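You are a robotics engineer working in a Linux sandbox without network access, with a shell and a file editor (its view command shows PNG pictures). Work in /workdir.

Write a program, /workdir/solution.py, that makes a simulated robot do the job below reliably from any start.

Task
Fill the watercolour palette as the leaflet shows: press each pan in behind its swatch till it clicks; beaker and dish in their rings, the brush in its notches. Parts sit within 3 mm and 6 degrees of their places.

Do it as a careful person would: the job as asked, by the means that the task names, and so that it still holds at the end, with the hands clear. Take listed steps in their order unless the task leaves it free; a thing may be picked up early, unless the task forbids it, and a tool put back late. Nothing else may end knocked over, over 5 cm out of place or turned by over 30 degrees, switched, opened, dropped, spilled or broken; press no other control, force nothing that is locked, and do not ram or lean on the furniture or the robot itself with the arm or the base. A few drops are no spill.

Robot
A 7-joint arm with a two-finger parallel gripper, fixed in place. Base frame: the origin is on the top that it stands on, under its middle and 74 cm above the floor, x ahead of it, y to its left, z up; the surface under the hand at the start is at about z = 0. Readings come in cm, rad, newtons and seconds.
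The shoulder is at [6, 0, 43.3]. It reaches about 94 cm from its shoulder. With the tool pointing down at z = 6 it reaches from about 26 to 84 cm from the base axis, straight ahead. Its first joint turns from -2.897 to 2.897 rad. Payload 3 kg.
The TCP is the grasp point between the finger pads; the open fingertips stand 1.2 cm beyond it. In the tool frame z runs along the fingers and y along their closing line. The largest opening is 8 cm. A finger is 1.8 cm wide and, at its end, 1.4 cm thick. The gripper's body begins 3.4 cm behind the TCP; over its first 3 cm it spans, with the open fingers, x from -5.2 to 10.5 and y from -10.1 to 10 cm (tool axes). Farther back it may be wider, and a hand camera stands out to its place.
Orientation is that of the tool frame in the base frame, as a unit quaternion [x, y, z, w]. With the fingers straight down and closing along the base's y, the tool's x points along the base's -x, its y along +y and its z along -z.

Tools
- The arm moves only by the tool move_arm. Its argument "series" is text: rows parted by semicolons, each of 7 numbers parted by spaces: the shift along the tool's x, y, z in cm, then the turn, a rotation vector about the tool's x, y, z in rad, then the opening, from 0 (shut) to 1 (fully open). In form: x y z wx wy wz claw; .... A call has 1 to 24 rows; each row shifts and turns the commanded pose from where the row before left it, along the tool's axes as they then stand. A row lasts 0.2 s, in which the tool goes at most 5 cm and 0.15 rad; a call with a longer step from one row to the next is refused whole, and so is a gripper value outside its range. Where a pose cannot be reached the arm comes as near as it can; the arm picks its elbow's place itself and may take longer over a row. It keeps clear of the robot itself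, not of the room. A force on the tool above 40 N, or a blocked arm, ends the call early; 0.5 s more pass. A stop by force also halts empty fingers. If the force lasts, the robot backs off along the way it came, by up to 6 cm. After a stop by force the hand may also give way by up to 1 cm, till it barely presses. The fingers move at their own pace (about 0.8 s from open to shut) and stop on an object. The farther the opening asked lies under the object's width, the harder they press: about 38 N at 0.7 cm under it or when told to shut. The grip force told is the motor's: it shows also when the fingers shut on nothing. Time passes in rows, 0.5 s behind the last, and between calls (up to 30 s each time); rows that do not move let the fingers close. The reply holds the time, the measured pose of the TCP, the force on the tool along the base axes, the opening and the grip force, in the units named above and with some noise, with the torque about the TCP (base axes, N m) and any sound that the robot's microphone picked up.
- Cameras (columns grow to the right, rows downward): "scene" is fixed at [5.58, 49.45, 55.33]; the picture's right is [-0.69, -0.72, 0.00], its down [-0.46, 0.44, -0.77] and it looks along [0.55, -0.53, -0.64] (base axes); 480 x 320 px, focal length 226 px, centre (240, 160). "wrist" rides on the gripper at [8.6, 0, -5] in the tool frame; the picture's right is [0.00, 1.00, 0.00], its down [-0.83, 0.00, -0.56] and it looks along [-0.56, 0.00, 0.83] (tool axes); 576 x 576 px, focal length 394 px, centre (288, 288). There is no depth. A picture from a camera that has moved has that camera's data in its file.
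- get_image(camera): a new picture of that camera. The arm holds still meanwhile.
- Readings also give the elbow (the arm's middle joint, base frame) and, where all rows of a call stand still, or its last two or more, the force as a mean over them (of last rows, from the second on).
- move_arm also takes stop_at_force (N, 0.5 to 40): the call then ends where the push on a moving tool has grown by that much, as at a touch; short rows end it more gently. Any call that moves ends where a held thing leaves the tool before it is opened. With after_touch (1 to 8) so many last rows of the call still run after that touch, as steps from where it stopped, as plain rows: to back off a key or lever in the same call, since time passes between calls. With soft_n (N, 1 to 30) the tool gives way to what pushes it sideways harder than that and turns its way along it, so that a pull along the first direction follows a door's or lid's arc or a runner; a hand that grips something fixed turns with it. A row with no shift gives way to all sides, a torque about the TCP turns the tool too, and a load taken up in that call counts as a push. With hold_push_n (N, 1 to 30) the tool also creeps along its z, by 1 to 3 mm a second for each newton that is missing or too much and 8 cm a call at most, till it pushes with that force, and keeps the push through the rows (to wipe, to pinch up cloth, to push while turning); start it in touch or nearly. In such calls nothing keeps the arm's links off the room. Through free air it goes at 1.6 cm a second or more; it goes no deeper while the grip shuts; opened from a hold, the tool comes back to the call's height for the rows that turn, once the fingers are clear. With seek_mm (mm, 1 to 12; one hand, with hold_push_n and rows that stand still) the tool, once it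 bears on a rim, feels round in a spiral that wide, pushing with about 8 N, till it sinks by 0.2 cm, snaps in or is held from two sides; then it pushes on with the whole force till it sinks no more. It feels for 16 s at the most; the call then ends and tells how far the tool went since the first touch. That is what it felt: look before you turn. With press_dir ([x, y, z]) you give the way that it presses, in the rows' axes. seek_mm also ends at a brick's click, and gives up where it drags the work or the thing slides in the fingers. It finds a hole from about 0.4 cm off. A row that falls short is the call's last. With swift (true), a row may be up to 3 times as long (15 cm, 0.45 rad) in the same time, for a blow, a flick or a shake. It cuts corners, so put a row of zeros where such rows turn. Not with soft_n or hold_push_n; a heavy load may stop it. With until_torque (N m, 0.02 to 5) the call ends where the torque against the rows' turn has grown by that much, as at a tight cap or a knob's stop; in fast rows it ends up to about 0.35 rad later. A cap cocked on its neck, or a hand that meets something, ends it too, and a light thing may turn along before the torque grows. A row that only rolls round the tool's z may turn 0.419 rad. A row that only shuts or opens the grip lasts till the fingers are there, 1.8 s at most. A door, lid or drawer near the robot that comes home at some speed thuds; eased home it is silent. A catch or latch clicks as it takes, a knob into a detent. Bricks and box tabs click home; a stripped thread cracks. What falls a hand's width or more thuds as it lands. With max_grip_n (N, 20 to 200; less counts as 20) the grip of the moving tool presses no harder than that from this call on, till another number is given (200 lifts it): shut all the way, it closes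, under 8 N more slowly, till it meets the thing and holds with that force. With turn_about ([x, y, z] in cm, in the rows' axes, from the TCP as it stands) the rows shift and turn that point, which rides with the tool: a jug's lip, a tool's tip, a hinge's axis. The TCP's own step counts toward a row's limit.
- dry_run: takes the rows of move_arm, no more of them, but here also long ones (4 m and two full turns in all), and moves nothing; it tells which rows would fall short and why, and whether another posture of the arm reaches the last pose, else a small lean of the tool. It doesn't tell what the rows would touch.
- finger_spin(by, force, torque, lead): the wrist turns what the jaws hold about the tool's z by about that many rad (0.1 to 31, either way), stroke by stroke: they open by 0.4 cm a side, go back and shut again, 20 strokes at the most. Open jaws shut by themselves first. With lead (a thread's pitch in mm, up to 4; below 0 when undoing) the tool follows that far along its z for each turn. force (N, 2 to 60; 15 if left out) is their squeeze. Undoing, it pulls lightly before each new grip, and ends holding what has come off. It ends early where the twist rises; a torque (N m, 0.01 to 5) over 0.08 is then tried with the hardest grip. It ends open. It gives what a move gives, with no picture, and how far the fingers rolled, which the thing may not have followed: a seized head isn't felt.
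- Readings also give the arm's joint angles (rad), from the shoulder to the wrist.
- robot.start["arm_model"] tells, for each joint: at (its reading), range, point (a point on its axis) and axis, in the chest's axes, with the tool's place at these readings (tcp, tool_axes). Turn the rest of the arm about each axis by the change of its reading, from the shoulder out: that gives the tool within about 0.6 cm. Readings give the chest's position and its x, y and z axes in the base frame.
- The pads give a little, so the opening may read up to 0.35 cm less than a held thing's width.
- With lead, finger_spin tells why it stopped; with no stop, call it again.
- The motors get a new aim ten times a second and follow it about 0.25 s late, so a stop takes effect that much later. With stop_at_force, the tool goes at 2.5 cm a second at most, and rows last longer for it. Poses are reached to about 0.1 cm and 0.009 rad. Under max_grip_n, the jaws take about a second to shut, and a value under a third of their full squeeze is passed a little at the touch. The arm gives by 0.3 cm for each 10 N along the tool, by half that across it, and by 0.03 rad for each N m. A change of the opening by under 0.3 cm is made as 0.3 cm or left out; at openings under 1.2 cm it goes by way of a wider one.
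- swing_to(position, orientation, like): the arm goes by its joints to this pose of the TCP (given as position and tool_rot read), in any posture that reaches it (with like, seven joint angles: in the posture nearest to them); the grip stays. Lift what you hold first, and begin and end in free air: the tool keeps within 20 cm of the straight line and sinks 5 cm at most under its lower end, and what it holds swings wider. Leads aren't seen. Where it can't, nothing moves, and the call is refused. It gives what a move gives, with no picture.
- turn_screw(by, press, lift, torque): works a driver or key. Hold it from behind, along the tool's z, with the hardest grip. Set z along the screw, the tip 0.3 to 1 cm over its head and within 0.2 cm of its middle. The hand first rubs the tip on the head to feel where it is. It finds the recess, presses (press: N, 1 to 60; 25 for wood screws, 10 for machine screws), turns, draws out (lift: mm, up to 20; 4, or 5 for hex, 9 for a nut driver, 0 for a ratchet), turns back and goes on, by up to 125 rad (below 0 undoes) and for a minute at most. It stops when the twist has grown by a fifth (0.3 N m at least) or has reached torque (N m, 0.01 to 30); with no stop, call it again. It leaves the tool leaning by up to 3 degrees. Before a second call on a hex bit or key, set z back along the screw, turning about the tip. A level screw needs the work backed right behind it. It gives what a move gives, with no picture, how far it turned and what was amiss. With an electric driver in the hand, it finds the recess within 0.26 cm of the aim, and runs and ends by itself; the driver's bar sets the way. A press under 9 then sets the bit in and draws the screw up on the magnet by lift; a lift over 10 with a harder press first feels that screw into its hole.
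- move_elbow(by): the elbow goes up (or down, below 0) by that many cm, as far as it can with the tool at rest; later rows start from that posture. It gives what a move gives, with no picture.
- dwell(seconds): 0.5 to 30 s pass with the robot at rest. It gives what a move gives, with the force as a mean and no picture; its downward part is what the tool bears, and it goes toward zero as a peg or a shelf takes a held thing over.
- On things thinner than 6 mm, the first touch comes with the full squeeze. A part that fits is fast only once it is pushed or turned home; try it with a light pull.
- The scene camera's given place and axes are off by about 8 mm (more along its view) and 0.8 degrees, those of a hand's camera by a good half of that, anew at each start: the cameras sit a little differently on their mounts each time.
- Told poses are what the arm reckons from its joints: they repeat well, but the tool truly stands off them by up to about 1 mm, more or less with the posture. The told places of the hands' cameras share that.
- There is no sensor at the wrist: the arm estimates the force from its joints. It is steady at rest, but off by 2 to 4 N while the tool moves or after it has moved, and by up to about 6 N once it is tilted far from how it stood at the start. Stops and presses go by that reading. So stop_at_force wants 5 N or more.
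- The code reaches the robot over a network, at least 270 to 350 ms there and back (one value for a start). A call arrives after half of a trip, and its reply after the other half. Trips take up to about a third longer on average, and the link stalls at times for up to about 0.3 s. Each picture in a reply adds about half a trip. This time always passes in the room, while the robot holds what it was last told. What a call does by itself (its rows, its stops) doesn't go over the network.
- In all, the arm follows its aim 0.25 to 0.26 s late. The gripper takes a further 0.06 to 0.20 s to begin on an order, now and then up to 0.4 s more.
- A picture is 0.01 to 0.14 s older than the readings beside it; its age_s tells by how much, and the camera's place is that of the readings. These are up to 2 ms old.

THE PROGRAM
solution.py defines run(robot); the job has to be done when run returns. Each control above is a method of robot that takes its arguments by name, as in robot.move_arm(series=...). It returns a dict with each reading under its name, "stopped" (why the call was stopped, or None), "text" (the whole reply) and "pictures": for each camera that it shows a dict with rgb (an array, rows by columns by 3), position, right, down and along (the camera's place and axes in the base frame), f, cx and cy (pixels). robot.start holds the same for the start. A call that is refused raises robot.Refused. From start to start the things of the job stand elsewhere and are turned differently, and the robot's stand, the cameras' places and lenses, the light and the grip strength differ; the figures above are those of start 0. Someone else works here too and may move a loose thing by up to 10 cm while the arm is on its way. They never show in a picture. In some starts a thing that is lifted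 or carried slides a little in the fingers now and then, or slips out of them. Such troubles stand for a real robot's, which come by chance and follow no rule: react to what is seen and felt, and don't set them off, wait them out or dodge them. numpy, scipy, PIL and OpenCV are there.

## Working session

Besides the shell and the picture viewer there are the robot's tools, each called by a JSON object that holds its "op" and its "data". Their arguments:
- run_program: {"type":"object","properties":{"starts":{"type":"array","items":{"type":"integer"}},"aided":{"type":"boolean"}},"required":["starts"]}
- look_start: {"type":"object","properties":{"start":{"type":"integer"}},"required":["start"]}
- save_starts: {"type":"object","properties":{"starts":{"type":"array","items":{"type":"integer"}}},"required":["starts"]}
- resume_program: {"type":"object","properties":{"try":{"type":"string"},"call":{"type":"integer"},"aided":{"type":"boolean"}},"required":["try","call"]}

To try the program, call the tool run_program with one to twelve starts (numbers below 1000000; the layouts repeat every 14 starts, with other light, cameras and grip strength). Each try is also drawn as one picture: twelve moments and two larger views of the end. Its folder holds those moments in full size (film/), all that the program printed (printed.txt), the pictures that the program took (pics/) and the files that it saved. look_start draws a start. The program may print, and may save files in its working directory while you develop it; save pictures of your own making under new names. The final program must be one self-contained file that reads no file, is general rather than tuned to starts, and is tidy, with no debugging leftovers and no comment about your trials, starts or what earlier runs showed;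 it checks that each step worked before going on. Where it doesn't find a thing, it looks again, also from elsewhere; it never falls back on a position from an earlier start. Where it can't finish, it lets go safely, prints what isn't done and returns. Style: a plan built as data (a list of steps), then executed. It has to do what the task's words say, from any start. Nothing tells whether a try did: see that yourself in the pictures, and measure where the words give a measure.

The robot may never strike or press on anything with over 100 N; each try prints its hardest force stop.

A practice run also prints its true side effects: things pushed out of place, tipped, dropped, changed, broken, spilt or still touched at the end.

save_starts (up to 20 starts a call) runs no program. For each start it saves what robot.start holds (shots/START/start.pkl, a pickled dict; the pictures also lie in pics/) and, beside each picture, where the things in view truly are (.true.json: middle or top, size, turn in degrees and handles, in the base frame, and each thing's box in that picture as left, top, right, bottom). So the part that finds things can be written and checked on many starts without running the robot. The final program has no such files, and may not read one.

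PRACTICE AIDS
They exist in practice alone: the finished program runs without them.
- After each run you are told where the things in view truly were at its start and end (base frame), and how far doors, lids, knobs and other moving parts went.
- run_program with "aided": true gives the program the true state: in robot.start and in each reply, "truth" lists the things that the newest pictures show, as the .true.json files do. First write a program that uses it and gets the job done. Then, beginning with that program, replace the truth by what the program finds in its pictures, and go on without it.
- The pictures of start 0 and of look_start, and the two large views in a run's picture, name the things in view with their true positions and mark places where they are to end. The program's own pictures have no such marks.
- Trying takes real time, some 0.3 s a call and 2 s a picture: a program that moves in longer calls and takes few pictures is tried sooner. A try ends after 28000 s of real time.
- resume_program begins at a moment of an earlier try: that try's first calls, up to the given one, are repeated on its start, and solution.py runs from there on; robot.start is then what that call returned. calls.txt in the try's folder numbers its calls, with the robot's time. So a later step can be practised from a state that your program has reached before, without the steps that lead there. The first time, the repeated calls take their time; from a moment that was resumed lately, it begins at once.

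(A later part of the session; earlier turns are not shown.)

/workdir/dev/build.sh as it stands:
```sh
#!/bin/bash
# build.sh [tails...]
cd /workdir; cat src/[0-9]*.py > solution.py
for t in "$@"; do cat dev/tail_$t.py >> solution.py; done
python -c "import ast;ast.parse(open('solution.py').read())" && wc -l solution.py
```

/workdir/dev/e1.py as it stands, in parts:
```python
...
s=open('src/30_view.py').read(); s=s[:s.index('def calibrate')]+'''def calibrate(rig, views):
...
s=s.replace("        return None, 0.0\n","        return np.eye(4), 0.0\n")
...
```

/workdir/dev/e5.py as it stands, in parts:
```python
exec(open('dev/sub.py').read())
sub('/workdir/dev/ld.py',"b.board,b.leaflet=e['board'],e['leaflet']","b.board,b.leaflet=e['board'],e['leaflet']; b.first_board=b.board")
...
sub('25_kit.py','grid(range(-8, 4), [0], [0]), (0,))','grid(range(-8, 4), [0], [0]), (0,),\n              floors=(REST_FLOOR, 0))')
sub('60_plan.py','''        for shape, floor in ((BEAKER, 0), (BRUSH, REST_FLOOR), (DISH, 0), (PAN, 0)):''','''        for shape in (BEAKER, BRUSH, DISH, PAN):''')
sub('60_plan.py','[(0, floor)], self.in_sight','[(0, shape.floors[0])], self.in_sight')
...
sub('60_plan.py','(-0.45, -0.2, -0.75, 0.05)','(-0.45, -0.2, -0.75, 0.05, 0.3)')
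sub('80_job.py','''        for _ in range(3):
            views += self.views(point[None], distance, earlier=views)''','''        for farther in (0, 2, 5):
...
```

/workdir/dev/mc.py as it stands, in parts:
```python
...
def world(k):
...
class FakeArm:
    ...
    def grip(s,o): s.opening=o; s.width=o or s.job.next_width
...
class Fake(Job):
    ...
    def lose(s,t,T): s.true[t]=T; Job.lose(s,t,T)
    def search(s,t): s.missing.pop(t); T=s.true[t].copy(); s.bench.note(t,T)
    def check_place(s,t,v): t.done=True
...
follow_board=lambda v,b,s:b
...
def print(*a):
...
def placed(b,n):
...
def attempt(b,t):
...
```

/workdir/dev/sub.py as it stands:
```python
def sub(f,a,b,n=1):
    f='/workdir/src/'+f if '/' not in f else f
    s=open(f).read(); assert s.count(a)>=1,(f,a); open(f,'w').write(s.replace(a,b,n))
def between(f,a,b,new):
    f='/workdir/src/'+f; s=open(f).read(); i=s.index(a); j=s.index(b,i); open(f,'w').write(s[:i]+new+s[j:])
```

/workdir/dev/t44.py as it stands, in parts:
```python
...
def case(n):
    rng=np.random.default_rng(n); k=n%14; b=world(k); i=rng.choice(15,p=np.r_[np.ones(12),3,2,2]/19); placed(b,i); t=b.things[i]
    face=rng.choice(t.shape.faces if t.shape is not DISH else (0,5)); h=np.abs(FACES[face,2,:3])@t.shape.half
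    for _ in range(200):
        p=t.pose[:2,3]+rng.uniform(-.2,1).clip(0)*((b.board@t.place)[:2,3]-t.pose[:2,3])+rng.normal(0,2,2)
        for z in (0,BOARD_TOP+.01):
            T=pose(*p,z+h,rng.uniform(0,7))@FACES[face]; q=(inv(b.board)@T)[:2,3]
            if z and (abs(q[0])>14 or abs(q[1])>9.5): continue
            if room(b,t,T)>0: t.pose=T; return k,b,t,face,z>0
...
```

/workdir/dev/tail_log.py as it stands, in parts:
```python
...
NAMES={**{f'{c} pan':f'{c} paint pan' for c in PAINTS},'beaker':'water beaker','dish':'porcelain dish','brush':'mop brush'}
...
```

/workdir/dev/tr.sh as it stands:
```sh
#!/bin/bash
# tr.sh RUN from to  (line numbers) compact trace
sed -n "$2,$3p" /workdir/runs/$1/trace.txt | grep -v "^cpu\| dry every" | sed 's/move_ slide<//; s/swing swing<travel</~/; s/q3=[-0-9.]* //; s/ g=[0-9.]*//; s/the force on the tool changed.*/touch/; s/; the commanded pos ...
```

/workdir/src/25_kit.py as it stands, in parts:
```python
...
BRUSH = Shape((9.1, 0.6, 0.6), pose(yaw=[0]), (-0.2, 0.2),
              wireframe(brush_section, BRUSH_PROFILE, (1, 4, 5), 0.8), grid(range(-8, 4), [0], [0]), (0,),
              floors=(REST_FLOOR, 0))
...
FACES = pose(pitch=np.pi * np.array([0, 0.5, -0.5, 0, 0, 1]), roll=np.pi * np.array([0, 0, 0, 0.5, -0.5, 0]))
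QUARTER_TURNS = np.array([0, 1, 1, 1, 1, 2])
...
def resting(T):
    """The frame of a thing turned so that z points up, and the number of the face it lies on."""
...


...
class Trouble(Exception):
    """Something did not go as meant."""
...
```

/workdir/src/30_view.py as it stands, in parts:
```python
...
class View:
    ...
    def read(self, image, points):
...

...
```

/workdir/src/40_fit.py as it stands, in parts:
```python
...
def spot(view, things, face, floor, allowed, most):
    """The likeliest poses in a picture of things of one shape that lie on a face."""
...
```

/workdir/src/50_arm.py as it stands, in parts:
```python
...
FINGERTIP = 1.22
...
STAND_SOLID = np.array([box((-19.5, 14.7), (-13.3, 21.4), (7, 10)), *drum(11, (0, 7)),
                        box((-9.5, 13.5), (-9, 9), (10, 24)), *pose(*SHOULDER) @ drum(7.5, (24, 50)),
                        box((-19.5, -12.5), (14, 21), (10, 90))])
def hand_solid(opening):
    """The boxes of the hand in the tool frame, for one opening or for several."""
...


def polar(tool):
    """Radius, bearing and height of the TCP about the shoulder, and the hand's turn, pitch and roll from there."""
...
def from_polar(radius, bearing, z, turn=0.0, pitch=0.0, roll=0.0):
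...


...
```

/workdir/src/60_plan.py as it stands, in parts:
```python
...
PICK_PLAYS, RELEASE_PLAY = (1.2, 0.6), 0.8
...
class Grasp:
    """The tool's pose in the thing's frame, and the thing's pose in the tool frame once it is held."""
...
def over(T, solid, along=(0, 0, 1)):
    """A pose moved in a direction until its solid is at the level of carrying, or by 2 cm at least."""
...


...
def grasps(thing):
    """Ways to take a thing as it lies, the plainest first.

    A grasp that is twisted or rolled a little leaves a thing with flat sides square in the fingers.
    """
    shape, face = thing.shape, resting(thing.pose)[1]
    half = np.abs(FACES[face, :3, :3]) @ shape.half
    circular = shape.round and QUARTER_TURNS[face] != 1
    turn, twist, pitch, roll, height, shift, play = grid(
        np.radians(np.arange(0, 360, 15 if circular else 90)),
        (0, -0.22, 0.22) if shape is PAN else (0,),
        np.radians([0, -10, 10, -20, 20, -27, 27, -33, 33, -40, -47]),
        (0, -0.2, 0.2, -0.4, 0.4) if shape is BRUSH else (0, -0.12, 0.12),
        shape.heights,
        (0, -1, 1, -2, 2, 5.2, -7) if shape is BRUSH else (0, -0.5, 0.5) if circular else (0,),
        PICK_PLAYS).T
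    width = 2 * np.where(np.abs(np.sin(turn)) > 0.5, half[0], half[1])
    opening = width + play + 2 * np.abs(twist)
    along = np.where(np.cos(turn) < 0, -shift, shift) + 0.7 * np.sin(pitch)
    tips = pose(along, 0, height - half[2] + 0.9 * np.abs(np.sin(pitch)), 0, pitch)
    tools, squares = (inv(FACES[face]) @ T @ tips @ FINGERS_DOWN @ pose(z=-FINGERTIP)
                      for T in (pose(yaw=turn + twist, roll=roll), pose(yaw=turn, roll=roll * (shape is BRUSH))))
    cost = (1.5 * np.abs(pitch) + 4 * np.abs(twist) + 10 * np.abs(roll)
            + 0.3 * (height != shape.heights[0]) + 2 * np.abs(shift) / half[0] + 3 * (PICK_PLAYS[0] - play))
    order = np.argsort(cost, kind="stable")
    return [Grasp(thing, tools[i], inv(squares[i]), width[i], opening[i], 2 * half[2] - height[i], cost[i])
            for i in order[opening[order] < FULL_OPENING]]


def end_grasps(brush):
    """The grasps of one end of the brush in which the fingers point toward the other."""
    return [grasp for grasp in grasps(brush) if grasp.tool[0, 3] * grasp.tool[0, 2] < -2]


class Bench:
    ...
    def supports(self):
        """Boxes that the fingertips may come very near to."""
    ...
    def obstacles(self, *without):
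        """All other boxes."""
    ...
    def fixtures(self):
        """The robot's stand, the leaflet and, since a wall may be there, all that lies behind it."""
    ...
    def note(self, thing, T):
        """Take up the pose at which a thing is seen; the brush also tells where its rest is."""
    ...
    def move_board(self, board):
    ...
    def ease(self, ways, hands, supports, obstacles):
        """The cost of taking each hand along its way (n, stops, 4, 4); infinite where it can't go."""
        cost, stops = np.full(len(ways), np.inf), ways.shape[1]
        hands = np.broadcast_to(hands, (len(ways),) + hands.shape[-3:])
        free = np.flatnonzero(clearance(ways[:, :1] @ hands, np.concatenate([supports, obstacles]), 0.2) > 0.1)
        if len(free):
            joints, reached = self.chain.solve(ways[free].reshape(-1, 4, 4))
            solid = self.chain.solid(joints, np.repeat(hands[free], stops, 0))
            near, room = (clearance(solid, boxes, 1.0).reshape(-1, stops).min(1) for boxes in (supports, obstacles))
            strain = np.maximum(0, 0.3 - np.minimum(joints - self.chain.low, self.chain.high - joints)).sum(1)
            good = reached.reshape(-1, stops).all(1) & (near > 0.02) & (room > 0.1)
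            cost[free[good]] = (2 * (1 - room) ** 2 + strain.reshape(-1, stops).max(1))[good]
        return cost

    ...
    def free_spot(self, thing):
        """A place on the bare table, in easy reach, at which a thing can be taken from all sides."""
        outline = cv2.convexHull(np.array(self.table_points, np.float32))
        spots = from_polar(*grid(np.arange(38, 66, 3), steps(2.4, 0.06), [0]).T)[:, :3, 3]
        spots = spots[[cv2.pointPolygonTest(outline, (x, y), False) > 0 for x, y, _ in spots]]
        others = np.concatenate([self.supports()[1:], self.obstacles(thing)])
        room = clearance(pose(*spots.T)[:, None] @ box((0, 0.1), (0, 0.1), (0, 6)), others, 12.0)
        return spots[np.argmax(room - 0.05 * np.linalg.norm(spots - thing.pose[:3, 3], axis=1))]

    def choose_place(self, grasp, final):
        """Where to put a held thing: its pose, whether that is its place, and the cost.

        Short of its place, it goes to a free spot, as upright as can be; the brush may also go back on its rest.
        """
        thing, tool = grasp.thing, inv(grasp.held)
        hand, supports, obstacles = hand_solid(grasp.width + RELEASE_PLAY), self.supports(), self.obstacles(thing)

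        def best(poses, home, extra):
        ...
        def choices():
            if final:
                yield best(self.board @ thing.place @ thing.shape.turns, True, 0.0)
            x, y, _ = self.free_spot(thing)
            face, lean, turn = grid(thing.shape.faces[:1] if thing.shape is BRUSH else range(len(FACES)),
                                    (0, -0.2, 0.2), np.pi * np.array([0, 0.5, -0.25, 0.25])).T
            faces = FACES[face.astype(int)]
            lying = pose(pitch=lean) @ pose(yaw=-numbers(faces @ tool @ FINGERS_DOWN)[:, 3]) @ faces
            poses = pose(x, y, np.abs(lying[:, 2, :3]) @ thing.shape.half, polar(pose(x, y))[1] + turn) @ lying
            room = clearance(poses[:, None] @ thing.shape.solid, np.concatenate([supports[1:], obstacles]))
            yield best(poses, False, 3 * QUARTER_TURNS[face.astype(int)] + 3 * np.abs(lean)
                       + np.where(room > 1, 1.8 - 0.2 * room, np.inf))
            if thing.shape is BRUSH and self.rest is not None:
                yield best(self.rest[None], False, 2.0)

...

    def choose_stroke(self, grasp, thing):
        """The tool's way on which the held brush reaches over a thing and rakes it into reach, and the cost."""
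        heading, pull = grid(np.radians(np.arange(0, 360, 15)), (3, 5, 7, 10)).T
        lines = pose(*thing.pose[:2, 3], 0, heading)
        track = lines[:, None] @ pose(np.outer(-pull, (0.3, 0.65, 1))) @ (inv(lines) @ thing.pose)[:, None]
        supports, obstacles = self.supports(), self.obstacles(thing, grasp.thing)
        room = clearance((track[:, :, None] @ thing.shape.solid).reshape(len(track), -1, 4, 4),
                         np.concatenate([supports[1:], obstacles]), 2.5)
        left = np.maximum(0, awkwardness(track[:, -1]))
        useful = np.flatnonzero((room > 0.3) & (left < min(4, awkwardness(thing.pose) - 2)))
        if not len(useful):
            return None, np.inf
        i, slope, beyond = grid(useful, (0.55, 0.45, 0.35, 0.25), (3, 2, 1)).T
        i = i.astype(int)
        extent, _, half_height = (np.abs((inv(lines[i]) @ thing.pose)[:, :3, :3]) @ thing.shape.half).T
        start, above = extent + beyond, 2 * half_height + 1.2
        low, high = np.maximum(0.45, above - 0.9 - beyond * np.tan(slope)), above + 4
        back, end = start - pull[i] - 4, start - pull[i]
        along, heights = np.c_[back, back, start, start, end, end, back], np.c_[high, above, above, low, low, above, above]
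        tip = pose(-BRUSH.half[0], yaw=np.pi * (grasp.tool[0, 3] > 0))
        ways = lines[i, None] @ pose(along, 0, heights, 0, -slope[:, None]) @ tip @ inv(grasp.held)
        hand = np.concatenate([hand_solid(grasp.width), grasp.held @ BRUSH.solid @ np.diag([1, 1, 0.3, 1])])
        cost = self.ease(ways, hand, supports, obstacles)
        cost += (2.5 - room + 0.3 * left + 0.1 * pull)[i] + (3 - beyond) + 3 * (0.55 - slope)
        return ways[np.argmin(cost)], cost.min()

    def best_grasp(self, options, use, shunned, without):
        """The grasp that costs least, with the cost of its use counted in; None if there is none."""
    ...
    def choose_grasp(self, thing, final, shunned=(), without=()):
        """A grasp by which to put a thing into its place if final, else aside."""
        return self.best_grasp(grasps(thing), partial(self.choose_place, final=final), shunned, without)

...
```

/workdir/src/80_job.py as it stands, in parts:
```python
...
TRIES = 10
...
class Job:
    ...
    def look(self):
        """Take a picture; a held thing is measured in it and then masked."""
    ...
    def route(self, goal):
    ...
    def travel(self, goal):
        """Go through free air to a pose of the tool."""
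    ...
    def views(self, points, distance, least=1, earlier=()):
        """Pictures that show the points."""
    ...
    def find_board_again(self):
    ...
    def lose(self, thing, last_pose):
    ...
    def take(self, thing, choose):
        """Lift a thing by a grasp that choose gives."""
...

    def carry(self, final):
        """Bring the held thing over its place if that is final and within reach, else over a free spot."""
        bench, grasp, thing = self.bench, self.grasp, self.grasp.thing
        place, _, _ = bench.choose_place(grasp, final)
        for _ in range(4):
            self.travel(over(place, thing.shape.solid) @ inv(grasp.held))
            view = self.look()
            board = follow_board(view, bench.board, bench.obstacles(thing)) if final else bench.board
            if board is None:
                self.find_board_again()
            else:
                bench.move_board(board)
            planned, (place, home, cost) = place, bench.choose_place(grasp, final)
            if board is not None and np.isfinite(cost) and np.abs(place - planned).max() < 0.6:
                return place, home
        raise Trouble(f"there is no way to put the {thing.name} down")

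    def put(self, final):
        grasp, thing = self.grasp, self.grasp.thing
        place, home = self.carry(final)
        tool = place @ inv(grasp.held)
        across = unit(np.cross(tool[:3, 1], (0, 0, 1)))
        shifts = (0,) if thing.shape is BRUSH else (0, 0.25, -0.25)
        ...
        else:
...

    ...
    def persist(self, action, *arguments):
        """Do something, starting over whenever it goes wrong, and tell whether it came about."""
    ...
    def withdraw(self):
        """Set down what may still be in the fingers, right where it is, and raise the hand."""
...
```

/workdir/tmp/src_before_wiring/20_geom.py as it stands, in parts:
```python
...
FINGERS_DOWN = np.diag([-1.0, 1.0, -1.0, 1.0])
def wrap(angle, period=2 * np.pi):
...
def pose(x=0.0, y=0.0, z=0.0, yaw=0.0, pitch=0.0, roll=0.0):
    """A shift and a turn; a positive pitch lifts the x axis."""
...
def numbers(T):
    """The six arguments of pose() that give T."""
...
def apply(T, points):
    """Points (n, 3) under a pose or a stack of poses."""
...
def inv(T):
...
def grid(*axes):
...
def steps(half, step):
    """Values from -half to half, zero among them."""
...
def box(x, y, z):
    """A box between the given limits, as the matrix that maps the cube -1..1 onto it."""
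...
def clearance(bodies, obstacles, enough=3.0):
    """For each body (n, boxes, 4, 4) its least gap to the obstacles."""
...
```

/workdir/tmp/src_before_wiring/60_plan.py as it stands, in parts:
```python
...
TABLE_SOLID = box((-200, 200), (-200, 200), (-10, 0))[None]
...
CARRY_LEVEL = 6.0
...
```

```bash
cd /workdir && sed -i 's/rng.uniform(-.2,1).clip(0)/max(0,rng.uniform(-.2,1))/' dev/t44.py; export OMP_NUM_THREADS=1; (timeout 570 python dev/t44.py 0 110 > tmp/o1 2>&1 &  timeout 570 python dev/t44.py 110 110 > tmp/o2 2>&1; wait); cat tmp/o1 tmp/o2 | cut -c1-170
```

```text
1 1 black pan face 5  False r 18.0 room 4.0 [ 31. -11.] ['aside black', 'aside black', 'aside black'] 10 50s
6 6 grey pan face 3  False r 50.2 room 2.0 [  8. -13.] ['aside grey', 'aside grey', 'aside grey'] 10 40s
7 7 white pan face 3 board False r 53.7 room 0.0 [-2. -6.] ['aside white', 'aside white', 'aside white'] 10 41s
11 11 red pan face 5  False r 35.8 room 1.1 [32.  5.] ['aside red', 'aside red', 'aside red'] 10 47s
12 12 purple pan face 5  False r 35.9 room 9.0 [ 15. -21.] ['aside purple', 'aside purple', 'aside purple'] 10 49s
16 2 grey pan face 5  False r 41.9 room 5.2 [  6. -16.] ['aside grey', 'aside grey', 'aside grey'] 10 42s
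19 5 green pan face 1  False r 32.1 room 3.8 [20. -5.] ['aside green', 'aside green', 'aside green'] 10 47s
20 6 blue pan face 1  False r 25.5 room 1.5 [-19. -15.] ['aside blue', 'aside blue', 'aside blue'] 10 38s
22 8 teal pan face 3  False r 71.9 room 2.4 [-21. -12.] ['aside teal', 'aside teal', 'aside teal'] 10 42s
24 10 teal pan face 5  False r 60.5 room 3.4 [-18. -13.] ['aside teal', 'aside teal', 'aside teal'] 10 43s
25 11 pink pan face 5  False r 71.3 room 0.3 [-16.  -1.] ['aside pink', 'aside pink', 'aside pink'] 10 43s
111 13 red pan face 3  False r 29.0 room 2.8 [27.  1.] ['aside red', 'aside red', 'aside red'] 10 47s
112 0 red pan face 5  False r 26.3 room 0.2 [26. -4.] ['aside red', 'aside red', 'aside red'] 10 50s
113 1 orange pan face 5  False r 69.8 room 1.1 [-24. -18.] ['aside orange', 'aside orange', 'aside orange'] 10 51s
116 4 pink pan face 3  False r 31.2 room 3.2 [-20.  -0.] ['aside pink', 'aside pink', 'aside pink'] 10 41s
127 1 orange pan face 3 board False r 60.9 room 0.0 [-11.   2.] ['aside orange', 'aside orange', 'aside orange'] 10 51s
130 4 brown pan face 1  False r 27.9 room 1.2 [-16.  -5.] ['aside brown', 'aside brown', 'aside brown'] 10 39s
135 9 grey pan face 5 board False r 43.7 room 0.0 [ 0. -9.] ['aside grey', 'aside grey', 'aside grey'] 10 46s
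136 10 red pan face 3  False r 26.8 room 2.5 [ 17. -13.] ['aside red', 'aside red', 'aside red'] 10 49s
138 12 grey pan face 3  False r 44.3 room 0.3 [16.  2.] ['aside grey', 'aside grey', 'aside grey'] 10 42s
139 13 green pan face 5  False r 30.3 room 5.1 [23. -5.] ['aside green', 'aside green', 'aside green'] 10 44s
```

```bash
cd /workdir && cat > dev/t45.py <<'EOF'
exec(open('/workdir/dev/mc.py').read())
for name,face in (('red pan',1),('red pan',3),('red pan',5),('beaker',1),('beaker',5),('dish',1),('dish',5)):
    b=world(0); t=next(t for t in b.things if t.name==name); x,y,_=b.free_spot(t); h=np.abs(FACES[face,2,:3])@t.shape.half
    t.pose=pose(x,y,h,polar(pose(x,y))[1]+.2)@FACES[face]
    G=[g for g in grasps(t) if g.cost<1.6 and abs(numbers(t.pose@g.tool@FINGERS_DOWN)[4])>.55 and abs(numbers(t.pose@g.tool@FINGERS_DOWN)[5])<.01][:200]
    ways=t.pose@np.array([g.tool for g in G])[:,None]@pose(z=[0,-1.5,-3.5,-CARRY_LEVEL])
    c=b.ease(ways,hand_solid([g.opening for g in G]),np.concatenate([b.supports(),t.pose@t.shape.solid]),b.obstacles(t))
    print(name,face,'r %.0f'%polar(t.pose)[0],len(G),np.isfinite(c).sum()); n=0
    for g,ci,w in zip(G,c,ways):
        if np.isfinite(ci):
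            P,home,cost=b.choose_place(g,False)
            if QUARTER_TURNS[resting(P)[1]]<QUARTER_TURNS[face] and n<3: n+=1; print('  ',polar(w[0])[2:].round(2),'c %.2f %.2f'%(g.cost,ci),'->',resting(P)[1],polar(P@inv(g.held))[2:].round(2),'%.2f'%cost)
    print('   pitches',sorted({round(np.degrees(polar(w[0])[4])) for w,ci in zip(ways,c) if np.isfinite(ci)}))
EOF
python dev/t45.py
```

```text
red pan 1 r 38 32 6
   pitches [-47, -40, -33]
red pan 3 r 38 32 6
   pitches [-47, -40, -33]
red pan 5 r 38 32 6
   [ 2.19  1.76 -0.7   0.  ] c 1.05 0.06 -> 3 [2.33 1.61 0.67 0.  ] 4.86
   [ 2.17  1.76 -0.82  0.  ] c 1.23 0.57 -> 3 [2.37 1.61 0.55 0.  ] 4.91
   [ 1.78  1.76 -0.7   0.  ] c 1.35 0.35 -> 3 [2.25 1.6  0.67 0.  ] 4.95
   pitches [-47, -40, -33]
beaker 1 r 47 32 14
   pitches [-47, -40, -33, 33]
beaker 5 r 47 200 66
   [4.11 1.52 0.58 0.  ] c 0.86 0.00 -> 4 [ 3.39  1.86 -0.8  -0.33] 4.87
   [4.11 1.78 0.58 0.  ] c 0.86 0.00 -> 4 [ 3.3   1.54 -0.79 -0.  ] 4.85
   [4.11 2.04 0.58 0.  ] c 0.86 0.00 -> 4 [ 3.39 -1.08 -0.8   0.33] 4.88
   pitches [-47, -40, -33, 33]
dish 1 r 47 32 0
   pitches []
dish 5 r 47 200 31
   [ 2.23  1.76 -0.7   0.  ] c 1.05 0.22 -> 0 [-0.23  3.14  2.44  0.  ] inf
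   [ 2.23  2.03 -0.7   0.  ] c 1.05 0.00 -> 0 [-0.23  3.14  2.44  0.  ] inf
   [ 2.23  2.29 -0.7   0.  ] c 1.05 0.00 -> 0 [-0.23  3.14  2.44  0.  ] inf
   pitches [-40, -33, 33]
```

```bash
cd /workdir && cat > tmp/e.py <<'EOF'
exec(open('dev/sub.py').read())
sub('60_plan.py','''def end_grasps(brush):''','''def tipping_grasps(thing):
    """Steep grasps, aimed at its middle, by which a fallen thing can be given a quarter turn toward upright."""
    found = []
    for turn, pitch in grid(np.arange(4) * np.pi / 2, np.radians([-47, -40, 33, -52])):
        facing = pose(yaw=-turn) @ FACES[resting(thing.pose)[1]]
        length, width, height = 2 * np.abs(facing[:3, :3]) @ thing.shape.half
        if (pose(pitch=-np.sign(pitch) * np.pi / 2) @ facing)[2, 2] > facing[2, 2] + 0.5:
            past_middle = min(0.9, 0.7 * min(length, height) - 1.25)
            tool = inv(facing) @ pose(pitch=pitch) @ FINGERS_DOWN @ pose(z=past_middle - FINGERTIP)
            depth = past_middle + 0.35 * (length + height)
            found.append(Grasp(thing, tool, inv(tool), width, width + PICK_PLAYS[0], depth, abs(pitch + 0.8) - 2))
    return found


def end_grasps(brush):''')
sub('60_plan.py','''        return self.best_grasp(grasps(thing), partial(self.choose_place, final=final), shunned, without)''',
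'''        options = tipping_grasps(thing) + grasps(thing)
        return self.best_grasp(options, partial(self.choose_place, final=final), shunned, without)''')
sub('60_plan.py','''        shape.heights,
''','''        heights,
''')
sub('60_plan.py','''    turn, twist, pitch, roll, height, shift, play''','''    heights = (half[2] - 0.75,) if QUARTER_TURNS[face] == 1 else shape.heights
    turn, twist, pitch, roll, height, shift, play''')
sub('60_plan.py','(height != shape.heights[0])','(height != heights[0])')
sub('60_plan.py','''                                    (0, -0.2, 0.2), np.pi * np.array([0, 0.5, -0.25, 0.25])).T
            faces = FACES[face.astype(int)]
            lying = pose(pitch=lean) @ pose(yaw=-numbers(faces @ tool @ FINGERS_DOWN)[:, 3]) @ faces
''','''                                    (0, -0.2, 0.2, -0.4, 0.4), np.pi * np.array([0, 0.5, -0.25, 0.25])).T
            faces = FACES[face.astype(int)]
            level = pose(yaw=-numbers(faces @ tool @ FINGERS_DOWN)[:, 3]) @ faces
            length, _, height = (np.abs(level[:, :3, :3]) @ thing.shape.half).T
            lying = pose(pitch=lean) @ level
''')
sub('60_plan.py','''            yield best(poses, False, 3 * QUARTER_TURNS[face.astype(int)] + 3 * np.abs(lean)
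                       + np.where(room > 1, 1.8 - 0.2 * room, np.inf))
''','''            cost = 1.8 - 0.2 * room + 3 * QUARTER_TURNS[face.astype(int)] + 2 * np.abs(lean)
            yield best(poses, False, np.where((room > 1) & (np.abs(lean) < 0.6 * np.arctan2(length, height)), cost, np.inf))
''')
sub('/workdir/dev/mc.py',"T=s.true[t].copy(); s.bench.note(t,T)","T=s.true[t].copy(); R,f=resting(T); T=T if T[2,2]>.999 else pose(*T[:2,3],np.abs(FACES[f,2,:3])@t.shape.half,numbers(R)[3])@FACES[f]; s.bench.note(t,T)")
EOF
python tmp/e.py;  export OMP_NUM_THREADS=1; (timeout 570 python dev/t44.py 0 70 > tmp/o1 2>&1 &  timeout 570 python dev/t44.py 110 70 > tmp/o2 2>&1; wait); cat tmp/o1 tmp/o2 | cut -c1-170
```

```text
36 8 pink pan face 1  True r 71.5 room 2.3 [-19.   1.] ['aside pink', 'aside pink', 'short'] 4 6s
59 3 white pan face 3  True r 66.7 room 7.4 [-21. -18.] ['short', 'short', 'aside white'] 3 1s
('beaker', 0, False) {0: 2}
('beaker', 1, False) {1: 4, 0: 4}
('beaker', 5, False) {1: 3}
('brush', 0, False) {0: 7}
('brush', 0, True) {0: 1}
('dish', 0, False) {0: 3}
('dish', 5, False) {2: 3, 3: 1}
('pan', 0, False) {0: 5, 1: 1}
('pan', 1, False) {1: 3, 2: 5, 4: 1}
('pan', 3, False) {1: 5, 2: 3, 3: 1}
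('pan', 3, True) {2: 1, 1: 4}
('pan', 5, False) {2: 13}
111 13 red pan face 3  True r 29.0 room 2.8 [27.  1.] ['aside red', 'short', 'aside red'] 3 4s
112 0 red pan face 5  False r 26.3 room 0.2 [26. -4.] ['aside red', 'aside red', 'aside red'] 10 38s
128 2 beaker face 5  True r 74.6 room 5.0 [33.  6.] ['short', 'aside beaker'] 2 16s
155 1 blue pan face 5  True r 63.9 room 0.6 [-17.  -8.] ['aside blue', 'short', 'aside blue'] 3 7s
162 8 orange pan face 5  False r 68.8 room 0.5 [-16.  -1.] ['aside orange', 'aside orange', 'aside orange'] 10 30s
('beaker', 0, False) {0: 4}
('beaker', 1, False) {0: 3, 1: 1}
('beaker', 5, False) {1: 4, 2: 1}
('brush', 0, False) {0: 11}
('dish', 0, False) {0: 9}
('pan', 0, False) {0: 6, 1: 2}
('pan', 1, False) {2: 2, 1: 2}
('pan', 3, False) {3: 1, 2: 8, 1: 3}
('pan', 3, True) {1: 2}
('pan', 5, False) {-1: 2, 2: 7, 3: 1}
('pan', 5, True) {2: 1}
```

```bash
cd /workdir && cat > tmp/x.py <<'EOF'
import sys; sys.argv=['',0,0]
exec(open('/workdir/dev/t44.py').read())
_put=Fake.put
def put(s,f):
    g=s.grasp; t=g.thing; a=polar(t.pose@g.tool).round(2); _put(s,f); T=s.true.get(t,t.pose)
    print('  pick',a,'c %.1f'%g.cost,'place',polar(T@inv(g.held)).round(2),'face',resting(T)[1])
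Fake.put=put; TRIES=4
for n in (112,162,36):
    k,b,t,face,on=case(n); print(n,attempt(b,t)[0])
EOF
python tmp/x.py
```

```text
  pick [26.52 -0.18  2.18  3.66  0.47  0.  ] c 0.7 place [39.    0.63  1.69  0.76 -0.9  -0.  ] face 2
  pick [38.    0.6   1.52  0.79  0.   -0.  ] c 0.0 place [38.    0.6   1.52  0.79  0.   -0.  ] face 2
  pick [38.    0.6   1.52  0.79  0.   -0.  ] c 0.0 place [38.    0.6   1.52  0.79  0.   -0.  ] face 2
  pick [38.    0.6   1.52  0.79  0.   -0.  ] c 0.0 place [38.    0.6   1.52  0.79  0.   -0.  ] face 2
112 False
  pick [68.56  0.57  2.18  0.24  0.47  0.  ] c 1.6 place [54.    0.86  1.69  0.77 -0.9  -0.  ] face 2
  pick [53.    0.84  1.52  0.79  0.   -0.  ] c 0.0 place [53.    0.84  1.52  0.79  0.   -0.  ] face 2
  pick [53.    0.84  1.52  0.79  0.   -0.  ] c 0.0 place [53.    0.84  1.52  0.79  0.   -0.  ] face 2
  pick [53.    0.84  1.52  0.79  0.   -0.  ] c 0.0 place [53.    0.84  1.52  0.79  0.   -0.  ] face 2
162 False
  pick [71.49  0.55  1.52 -0.2  -0.    0.  ] c 0.0 place [53.    0.84  1.52  0.79 -0.    0.  ] face 1
  pick [53.    0.84  1.52 -0.79  0.    0.  ] c 0.0 place [53.    0.84  1.52  0.79  0.    0.  ] face 1
  pick [53.78  0.85  2.07  0.77 -0.82  0.  ] c -2.0 place [52.45  0.85  2.16 -0.8   0.55  0.  ] face 0
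  pick [53.    0.84  1.9   2.36  0.    0.  ] c 0.0 place [53.17  0.84  2.07  2.36  0.2  -0.  ] face 0
36 True
```

```bash
cd /workdir && cat > tmp/e.py <<'EOF'
exec(open('dev/sub.py').read())
between('60_plan.py','    def choose_place(self','    def choose_stroke(','''    def lies(self, grasp):
        """Poses in which a held thing can be set down at a free spot, and their costs.

        The more upright the better; on its side, it should face a way from which the arm can tip it further.
        """
        thing, shape = grasp.thing, grasp.thing.shape
        x, y, _ = self.free_spot(thing)
        face, lean, turn = grid(range(1 if shape is BRUSH else len(FACES)), steps(0.4, 0.2), np.arange(8) * np.pi / 4).T
        faces, quarters = FACES[face.astype(int)], QUARTER_TURNS[face.astype(int)]
        level = pose(yaw=-numbers(faces @ inv(grasp.held) @ FINGERS_DOWN)[:, 3]) @ faces
        length, _, height = (np.abs(level[:, :3, :3]) @ shape.half).T
        lying = pose(yaw=turn, pitch=lean) @ level
        poses = pose(x, y, np.abs(lying[:, 2, :3]) @ shape.half, polar(pose(x, y))[1]) @ lying
        room = clearance(poses[:, None] @ shape.solid, np.concatenate([self.supports()[1:], self.obstacles(thing)]))
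        averted = np.abs(wrap(np.arctan2(lying[:, 1, 2], lying[:, 0, 2]) - 1.0)) * (quarters == 1)
        steady = (room > 1) & (np.abs(lean) < 0.6 * np.arctan2(length, height))
        return poses[steady], (1.8 - 0.2 * room + 3 * quarters + 0.5 * averted + 2 * np.abs(lean))[steady]

    def choose_place(self, grasp, final):
        """Where to put a held thing: its pose, whether that is its place, and the cost.

        Short of its place, it goes to a free spot; failing that, the brush goes back on its rest.
        """
        thing, hand = grasp.thing, hand_solid(grasp.width + RELEASE_PLAY)

        def choices():
            if final:
                yield self.board @ thing.place @ thing.shape.turns, 0.0, True
            yield *self.lies(grasp), False
            if thing.shape is BRUSH and self.rest is not None:
                yield self.rest[None], 2.0, False

        for poses, extra, home in choices():
            tools = poses @ inv(grasp.held)
            cost = self.ease(pose(z=[0, 1.5, 4.2]) @ tools[:, None], hand, self.supports(), self.obstacles(thing))
            cost += extra + 0.05 * np.abs(polar(tools)[:, 3] - 0.5)
            if np.isfinite(cost).any():
                return poses[np.argmin(cost)], home, cost.min()
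        return None, False, np.inf

''')
between('80_job.py','    def carry(self','    def put(self','''    def carry(self, final):
        """Bring the held thing over its place if that is final and within reach, else over a free spot."""
        bench, grasp, thing = self.bench, self.grasp, self.grasp.thing
        planned = None
        for _ in range(5):
            place, home, _ = bench.choose_place(grasp, final)
            if place is None:
                break
            if planned is not None and np.abs(place - planned).max() < 0.6:
                return place, home
            self.travel(over(place, thing.shape.solid) @ inv(grasp.held))
            view, planned = self.look(), place
            board = follow_board(view, bench.board, bench.obstacles(thing)) if home else bench.board
            if board is None:
                self.find_board_again()
                planned = None
            else:
                bench.move_board(board)
        raise Trouble(f"there is no way to put the {thing.name} down")

''')
sub('60_plan.py','''        hands = np.broadcast_to(hands, (len(ways),) + hands.shape[-3:])
''','''        if not len(ways):
            return cost
        hands = np.broadcast_to(hands, (len(ways),) + hands.shape[-3:])
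''')
EOF
python tmp/e.py;  export OMP_NUM_THREADS=1; (timeout 570 python dev/t44.py 0 100 > tmp/o1 2>&1 &  timeout 570 python dev/t44.py 110 100 > tmp/o2 2>&1; wait); cat tmp/o1 tmp/o2 | cut -c1-170
```

```text
59 3 white pan face 3  True r 66.7 room 7.4 [-21. -18.] ['short', 'aside white'] 2 1s
82 12 brush face 0  False r 73.2 room 0.7 [-17.   3.] ['rake', 'there is no way to take the brush.'] 2 1s
93 9 brush face 0  False r 75.5 room 0.3 [-28.   6.] ['rake', 'there is no way to take the brush.'] 2 1s
('beaker', 0, False) {0: 5}
('beaker', 1, False) {1: 5, 0: 4}
('beaker', 5, False) {1: 4}
('brush', 0, False) {0: 8, -1: 2}
('brush', 0, True) {0: 2}
('dish', 0, False) {0: 5}
('dish', 5, False) {2: 5}
('pan', 0, False) {0: 11, 1: 1}
('pan', 0, True) {1: 1}
('pan', 1, False) {1: 6, 2: 7}
('pan', 3, False) {1: 5, 2: 4}
('pan', 3, True) {2: 1, 1: 5}
('pan', 5, False) {2: 17, 3: 1}
('pan', 5, True) {2: 1}
128 2 beaker face 5  True r 74.6 room 5.0 [33.  6.] ['short', 'aside beaker'] 2 28s
184 2 yellow pan face 1  False r 60.3 room 0.4 [19.  3.] ['aside yellow', 'aside yellow', 'aside yellow'] 10 30s
191 9 brush face 0  False r 75.6 room 0.7 [-24.  13.] ['rake', 'there is no way to take the brush.'] 2 1s
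('beaker', 0, False) {0: 6}
('beaker', 1, False) {0: 3, 1: 1}
('beaker', 5, False) {1: 7, 2: 1}
('brush', 0, False) {0: 15, -1: 1}
('brush', 0, True) {0: 1}
('dish', 0, False) {0: 11}
('dish', 5, False) {2: 2}
('pan', 0, False) {0: 8, 1: 3}
('pan', 0, True) {0: 1}
('pan', 1, False) {2: 4, 1: 2, -1: 1}
('pan', 3, False) {2: 9, 1: 5}
('pan', 3, True) {1: 3}
('pan', 5, False) {3: 3, 2: 12}
('pan', 5, True) {2: 1}
```

```bash
cd /workdir && cat > tmp/x.py <<'EOF'
import sys; sys.argv=['',0,0]
exec(open('/workdir/dev/t44.py').read())
_put=Fake.put
def put(s,f):
    g=s.grasp; t=g.thing; a=polar(t.pose@g.tool).round(2); _put(s,f); T=s.true.get(t,t.pose)
    print('  pick',a,'c %.1f'%g.cost,'place',polar(T@inv(g.held)).round(2),'face',resting(T)[1])
Fake.put=put; TRIES=4
for n in (184,):
    k,b,t,face,on=case(n); print(n,attempt(b,t)[0])
for n in (82,93,191):
    k,b,t,face,on=case(n); print(n,polar(t.pose@FINGERS_DOWN)[:4],numbers(inv(b.board)@t.pose)[:4],numbers(inv(b.rest)@t.pose)[:4])
    G=grasps(t); ways=t.pose@np.array([g.tool for g in G])[:,None]@pose(z=[0,-1.5,-3.5,-CARRY_LEVEL]); H=hand_solid([g.opening for g in G])
    print([ (clearance(ways[:,:1]@H,x,1.)>.1).sum() for x in (TABLE_SOLID,b.supports(),np.concatenate([b.supports(),t.pose@t.shape.solid]),np.concatenate([b.supports(),b.fixtures()]))], np.isfinite(b.ease(ways,H,np.concatenate([b.supports(),t.pose@t.shape.solid]),b.obstacles(t))).sum())
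EOF
python tmp/x.py
```

```text
  pick [60.26 -1.11  1.52  1.   -0.    0.  ] c 0.0 place [65.   -1.26  1.52 -0.79 -0.    0.  ] face 1
  pick [65.   -1.26  1.52  0.79  0.    0.  ] c 0.0 place [65.   -1.26  1.52  0.79  0.    0.  ] face 1
  pick [65.   -1.26  1.52  0.79  0.    0.  ] c 0.0 place [65.   -1.26  1.52  0.79  0.    0.  ] face 1
  pick [65.   -1.26  1.52  0.79  0.    0.  ] c 0.0 place [65.   -1.26  1.52  0.79  0.    0.  ] face 1
184 False
82 [73.154  0.383  0.6   -1.082] [-16.538   2.916  -1.2     1.657] [ 9.687 -4.605 -1.3    1.814]
[np.int64(308), np.int64(0), np.int64(0), np.int64(0)] 0
93 [75.479  0.351  0.6    3.072] [-27.729   6.051  -1.2    -0.504] [-0.21  -3.378 -1.3   -0.085]
[np.int64(308), np.int64(12), np.int64(12), np.int64(12)] 0
191 [75.55   0.253  0.6    3.361] [-24.37   12.602  -1.2    -0.313] [ 0.194  3.973 -1.3    0.106]
[np.int64(308), np.int64(4), np.int64(4), np.int64(0)] 0
```

```bash
cd /workdir && cat > tmp/e.py <<'EOF'
exec(open('dev/sub.py').read())
sub('60_plan.py','''others, 12.0)
        return spots[np.argmax(room - 0.05 * np.linalg.norm(spots - thing.pose[:3, 3], axis=1))]''','''others, 11.0)
        detour = 0.25 * np.abs(polar(pose(*spots.T))[:, 0] - 47) + 0.05 * np.linalg.norm(spots - thing.pose[:3, 3], axis=1)
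        return spots[np.argmax(room - detour)]''')
sub('60_plan.py','(0, -1, 1, -2, 2, 5.2, -7)','(0, -1, 1, -2, 2, -4.5, 5.2, -7)')
EOF
python tmp/e.py; cat > tmp/x.py <<'EOF'
exec(open('/workdir/dev/mc.py').read())
for k in range(14):
    b=world(k); o=[]
    for i in (0,6,12,14):
        b=world(k); placed(b,i); t=b.things[i]; s=b.free_spot(t); o.append('r%.0f room %.1f'%(polar(pose(*s))[0],clearance(pose(*s)[None,None]@box((0,.1),(0,.1),(0,6)),np.concatenate([b.supports()[1:],b.obstacles(t)]),15.)[0]))
    print(k,o)
EOF
python tmp/x.py;  export OMP_NUM_THREADS=1; python dev/t44.py 0 0 184 82 93 191 112 162 | cut -c1-150
```

```text
0 ['r41 room 7.4', 'r47 room 7.0', 'r47 room 10.5', 'r47 room 10.9']
1 ['r47 room 10.4', 'r47 room 10.4', 'r47 room 10.4', 'r47 room 10.4']
2 ['r65 room 7.6', 'r62 room 10.1', 'r38 room 11.2', 'r38 room 11.2']
3 ['r41 room 10.4', 'r47 room 10.4', 'r47 room 10.4', 'r47 room 10.4']
4 ['r56 room 6.5', 'r56 room 9.3', 'r47 room 8.7', 'r38 room 10.9']
5 ['r59 room 9.5', 'r59 room 9.5', 'r47 room 9.6', 'r47 room 9.6']
6 ['r38 room 11.5', 'r38 room 11.5', 'r47 room 11.5', 'r47 room 11.5']
7 ['r47 room 8.2', 'r47 room 8.2', 'r41 room 10.9', 'r41 room 10.9']
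8 ['r47 room 8.2', 'r44 room 10.7', 'r44 room 10.7', 'r44 room 10.7']
9 ['r47 room 11.3', 'r47 room 11.3', 'r47 room 12.6', 'r47 room 12.6']
10 ['r44 room 12.1', 'r47 room 12.6', 'r47 room 12.6', 'r47 room 12.6']
11 ['r50 room 11.5', 'r50 room 11.5', 'r47 room 12.6', 'r47 room 12.6']
12 ['r47 room 10.2', 'r47 room 12.6', 'r47 room 12.6', 'r47 room 12.6']
13 ['r47 room 8.2', 'r47 room 8.2', 'r41 room 10.3', 'r41 room 10.3']
184 2 yellow pan face 1  True r 60.3 room 0.4 [19.  3.] ['aside yellow', 'aside yellow'] 2 3s
82 12 brush face 0  False r 73.2 room 0.7 [-17.   3.] ['rake', 'there is no way to take the brush.'] 2 1s
93 9 brush face 0  False r 75.5 room 0.3 [-28.   6.] ['rake', 'there is no way to take the brush.'] 2 1s
191 9 brush face 0  False r 75.6 room 0.7 [-24.  13.] ['rake', 'there is no way to take the brush.'] 2 1s
112 0 red pan face 5  True r 26.3 room 0.2 [26. -4.] ['aside red', 'aside red'] 2 7s
162 8 orange pan face 5  True r 68.8 room 0.5 [-16.  -1.] ['aside orange', 'aside orange'] 2 6s
('brush', 0, False) {-1: 3}
('pan', 1, False) {2: 1}
('pan', 5, False) {2: 2}
```

```bash
cd /workdir && cat > tmp/x.py <<'EOF'
exec(open('/workdir/dev/mc.py').read())
b=world(0); H=hand_solid(4.4)
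for p in (-.82,.55):
  for r in (38,47,56,65):
    hs=np.arange(-2.4,3.95,.4); W=from_polar(r,.3,2.1,hs,p)[:,None]@pose(z=[0,-1.5,-3.5,-6]); c=b.ease(W,H,TABLE_SOLID,STAND_SOLID)
    print(p,r,' '.join('%.1f'%h if np.isfinite(x) else ' -- ' for h,x in zip(hs,c)))
EOF
python tmp/x.py
```

```text
-0.82 38  --  -2.0 -1.6 -1.2 -0.8 -0.4 -0.0 0.4 0.8 1.2 1.6 2.0  --   --   --   -- 
-0.82 47  --  -2.0 -1.6 -1.2 -0.8 -0.4 -0.0 0.4 0.8 1.2 1.6 2.0  --   --   --   -- 
-0.82 56 -2.4 -2.0 -1.6 -1.2 -0.8 -0.4 -0.0 0.4 0.8 1.2 1.6 2.0 2.4  --   --   -- 
-0.82 65  --  -2.0 -1.6 -1.2  --   --   --   --   --  1.2 1.6 2.0 2.4  --   --   -- 
0.55 38 -2.4  --   --   --   --   --   --   --   --  1.2 1.6 2.0 2.4 2.8 3.2 3.6
0.55 47 -2.4  --   --   --  -0.8  --   --   --  0.8 1.2 1.6 2.0 2.4 2.8 3.2 3.6
0.55 56 -2.4  --  -1.6 -1.2 -0.8 -0.4  --  0.4 0.8 1.2 1.6 2.0 2.4 2.8 3.2 3.6
0.55 65 -2.4  --  -1.6 -1.2 -0.8 -0.4 -0.0 0.4 0.8 1.2 1.6 2.0 2.4  --   --  3.6
```

```bash
cd /workdir && python - <<'EOF'
exec(open('dev/sub.py').read())
sub('60_plan.py','lying[:, 0, 2]) - 1.0))','lying[:, 0, 2]) - np.pi / 2))')
EOF
dev/tr.sh 019_start29 178 200 100; cat > dev/tail_drop.py <<'EOF'


# ---- dev tail: drop things on purpose, then do their steps ----
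def _run(robot):
    job=Job(robot); job.persist(job.survey); arm,b=job.arm,job.bench
    rng=np.random.default_rng(int(robot.start['position'][0]*100))
    for i,t in enumerate(job.things):
        job.current=t.name
        if i in (1,3,5,7,9,10,11,12,13,14):
            robot.calls.append('== drop '+t.name)
            try:
                p0=t.pose[:3,3].copy(); job.take(t,partial(b.choose_grasp,t,False)); g=job.grasp
                for _ in range(30):
                    p=p0+rng.uniform(.1,1)*((b.board@t.place)[:3,3]-p0); tilt=rng.choice([.3,.7,1.]) if t.shape is not BRUSH else .1
                    r,bearing=polar(pose(*p))[:2]
                    tool=from_polar(r,bearing,0,rng.uniform(-.5,2),-tilt*rng.uniform(.5,.9),tilt*rng.uniform(-.5,.5))
                    goal=pose(z=rng.uniform(0,1))@over(tool,np.concatenate([hand_solid(8),g.held@t.shape.solid]))
                    if job.route(goal): break
                job.travel(goal); arm.grip(8); job.grasp=None; job.lose(t,arm.tool@g.held); robot.dwell(seconds=2)
                job.views(goal[None,:3,3]*(1,1,0),36); r=robot.T[NAMES[t.name]]; t0=robot.last['t']
                robot.calls.append(f"## dropped {t.name} {apply(inv(b.board),[r['centre']])[0].round(1)} tilt {r['tilt']}")
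            except Trouble as x: print(t.name,x)
        ok=job.persist(job.step,t); robot.calls.append(f'## result {t.name} {ok}')
        if not ok: print(t.name,'FAILED')
    job.withdraw()
EOF
dev/build.sh log drop
```

```text
160 279s slide<take p=[43.69, 37.32, 2.96] F=[0.0, 1.1, 0.4] w=4.4 
161 280s take<step p=[43.65, 37.32, 1.94] F=[0.6, 1.1, 0.3] w=4.4 
162 282s grip<take p=[43.66, 37.33, 1.9] F=[1.1, 1.5, 0.7] w=3.09 
163 283s slide<take p=[43.65, 37.37, 7.9] F=[0.5, 1.4, 0.3] w=3.09 
164 286s ~carry p=[57.38, 18.51, 7.85] F=[0.1, -0.9, 0.6] w=0.0 stopped: the held thing left the too
## Trouble: the pink pan is not in the fingers.
165 287s recover<persist p=[57.32, 18.85, 9.87] F=[0.6, 0.4, 0.0] w=0.0 
== pink pan
166 289s ~looks_from p=[60.04, 25.2, 25.24] F=[-0.6, -0.1, 0.5] w=0.0 
167 pic 43 search
168 293s ~looks_from p=[57.98, 3.36, 16.35] F=[-0.6, 0.8, 0.2] w=0.0 
169 pic 44 search
170 304s ~looks_from p=[58.47, 22.99, 16.55] F=[0.6, -0.3, -0.5] w=0.0 
171 pic 45 study
172 308s ~looks_from p=[47.83, 18.26, 15.52] F=[-0.9, 1.6, 1.6] w=0.0 
173 pic 46 study
174 313s ~looks_from p=[67.59, 18.26, 17.39] F=[1.2, -0.7, -0.9] w=0.0 
175 pic 47 study
176 326s grip<approach p=[67.65, 18.26, 17.39] F=[1.0, -0.5, -0.7] w=3.3 
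177 328s ~approach p=[55.95, 22.58, 7.4] F=[-1.3, 1.9, 0.2] w=3.3 
178 pic 48 approach
179 330s slide<approach p=[56.16, 22.29, 5.7] F=[-1.1, 1.5, -1.0] w=3.3 
1744 solution.py
```

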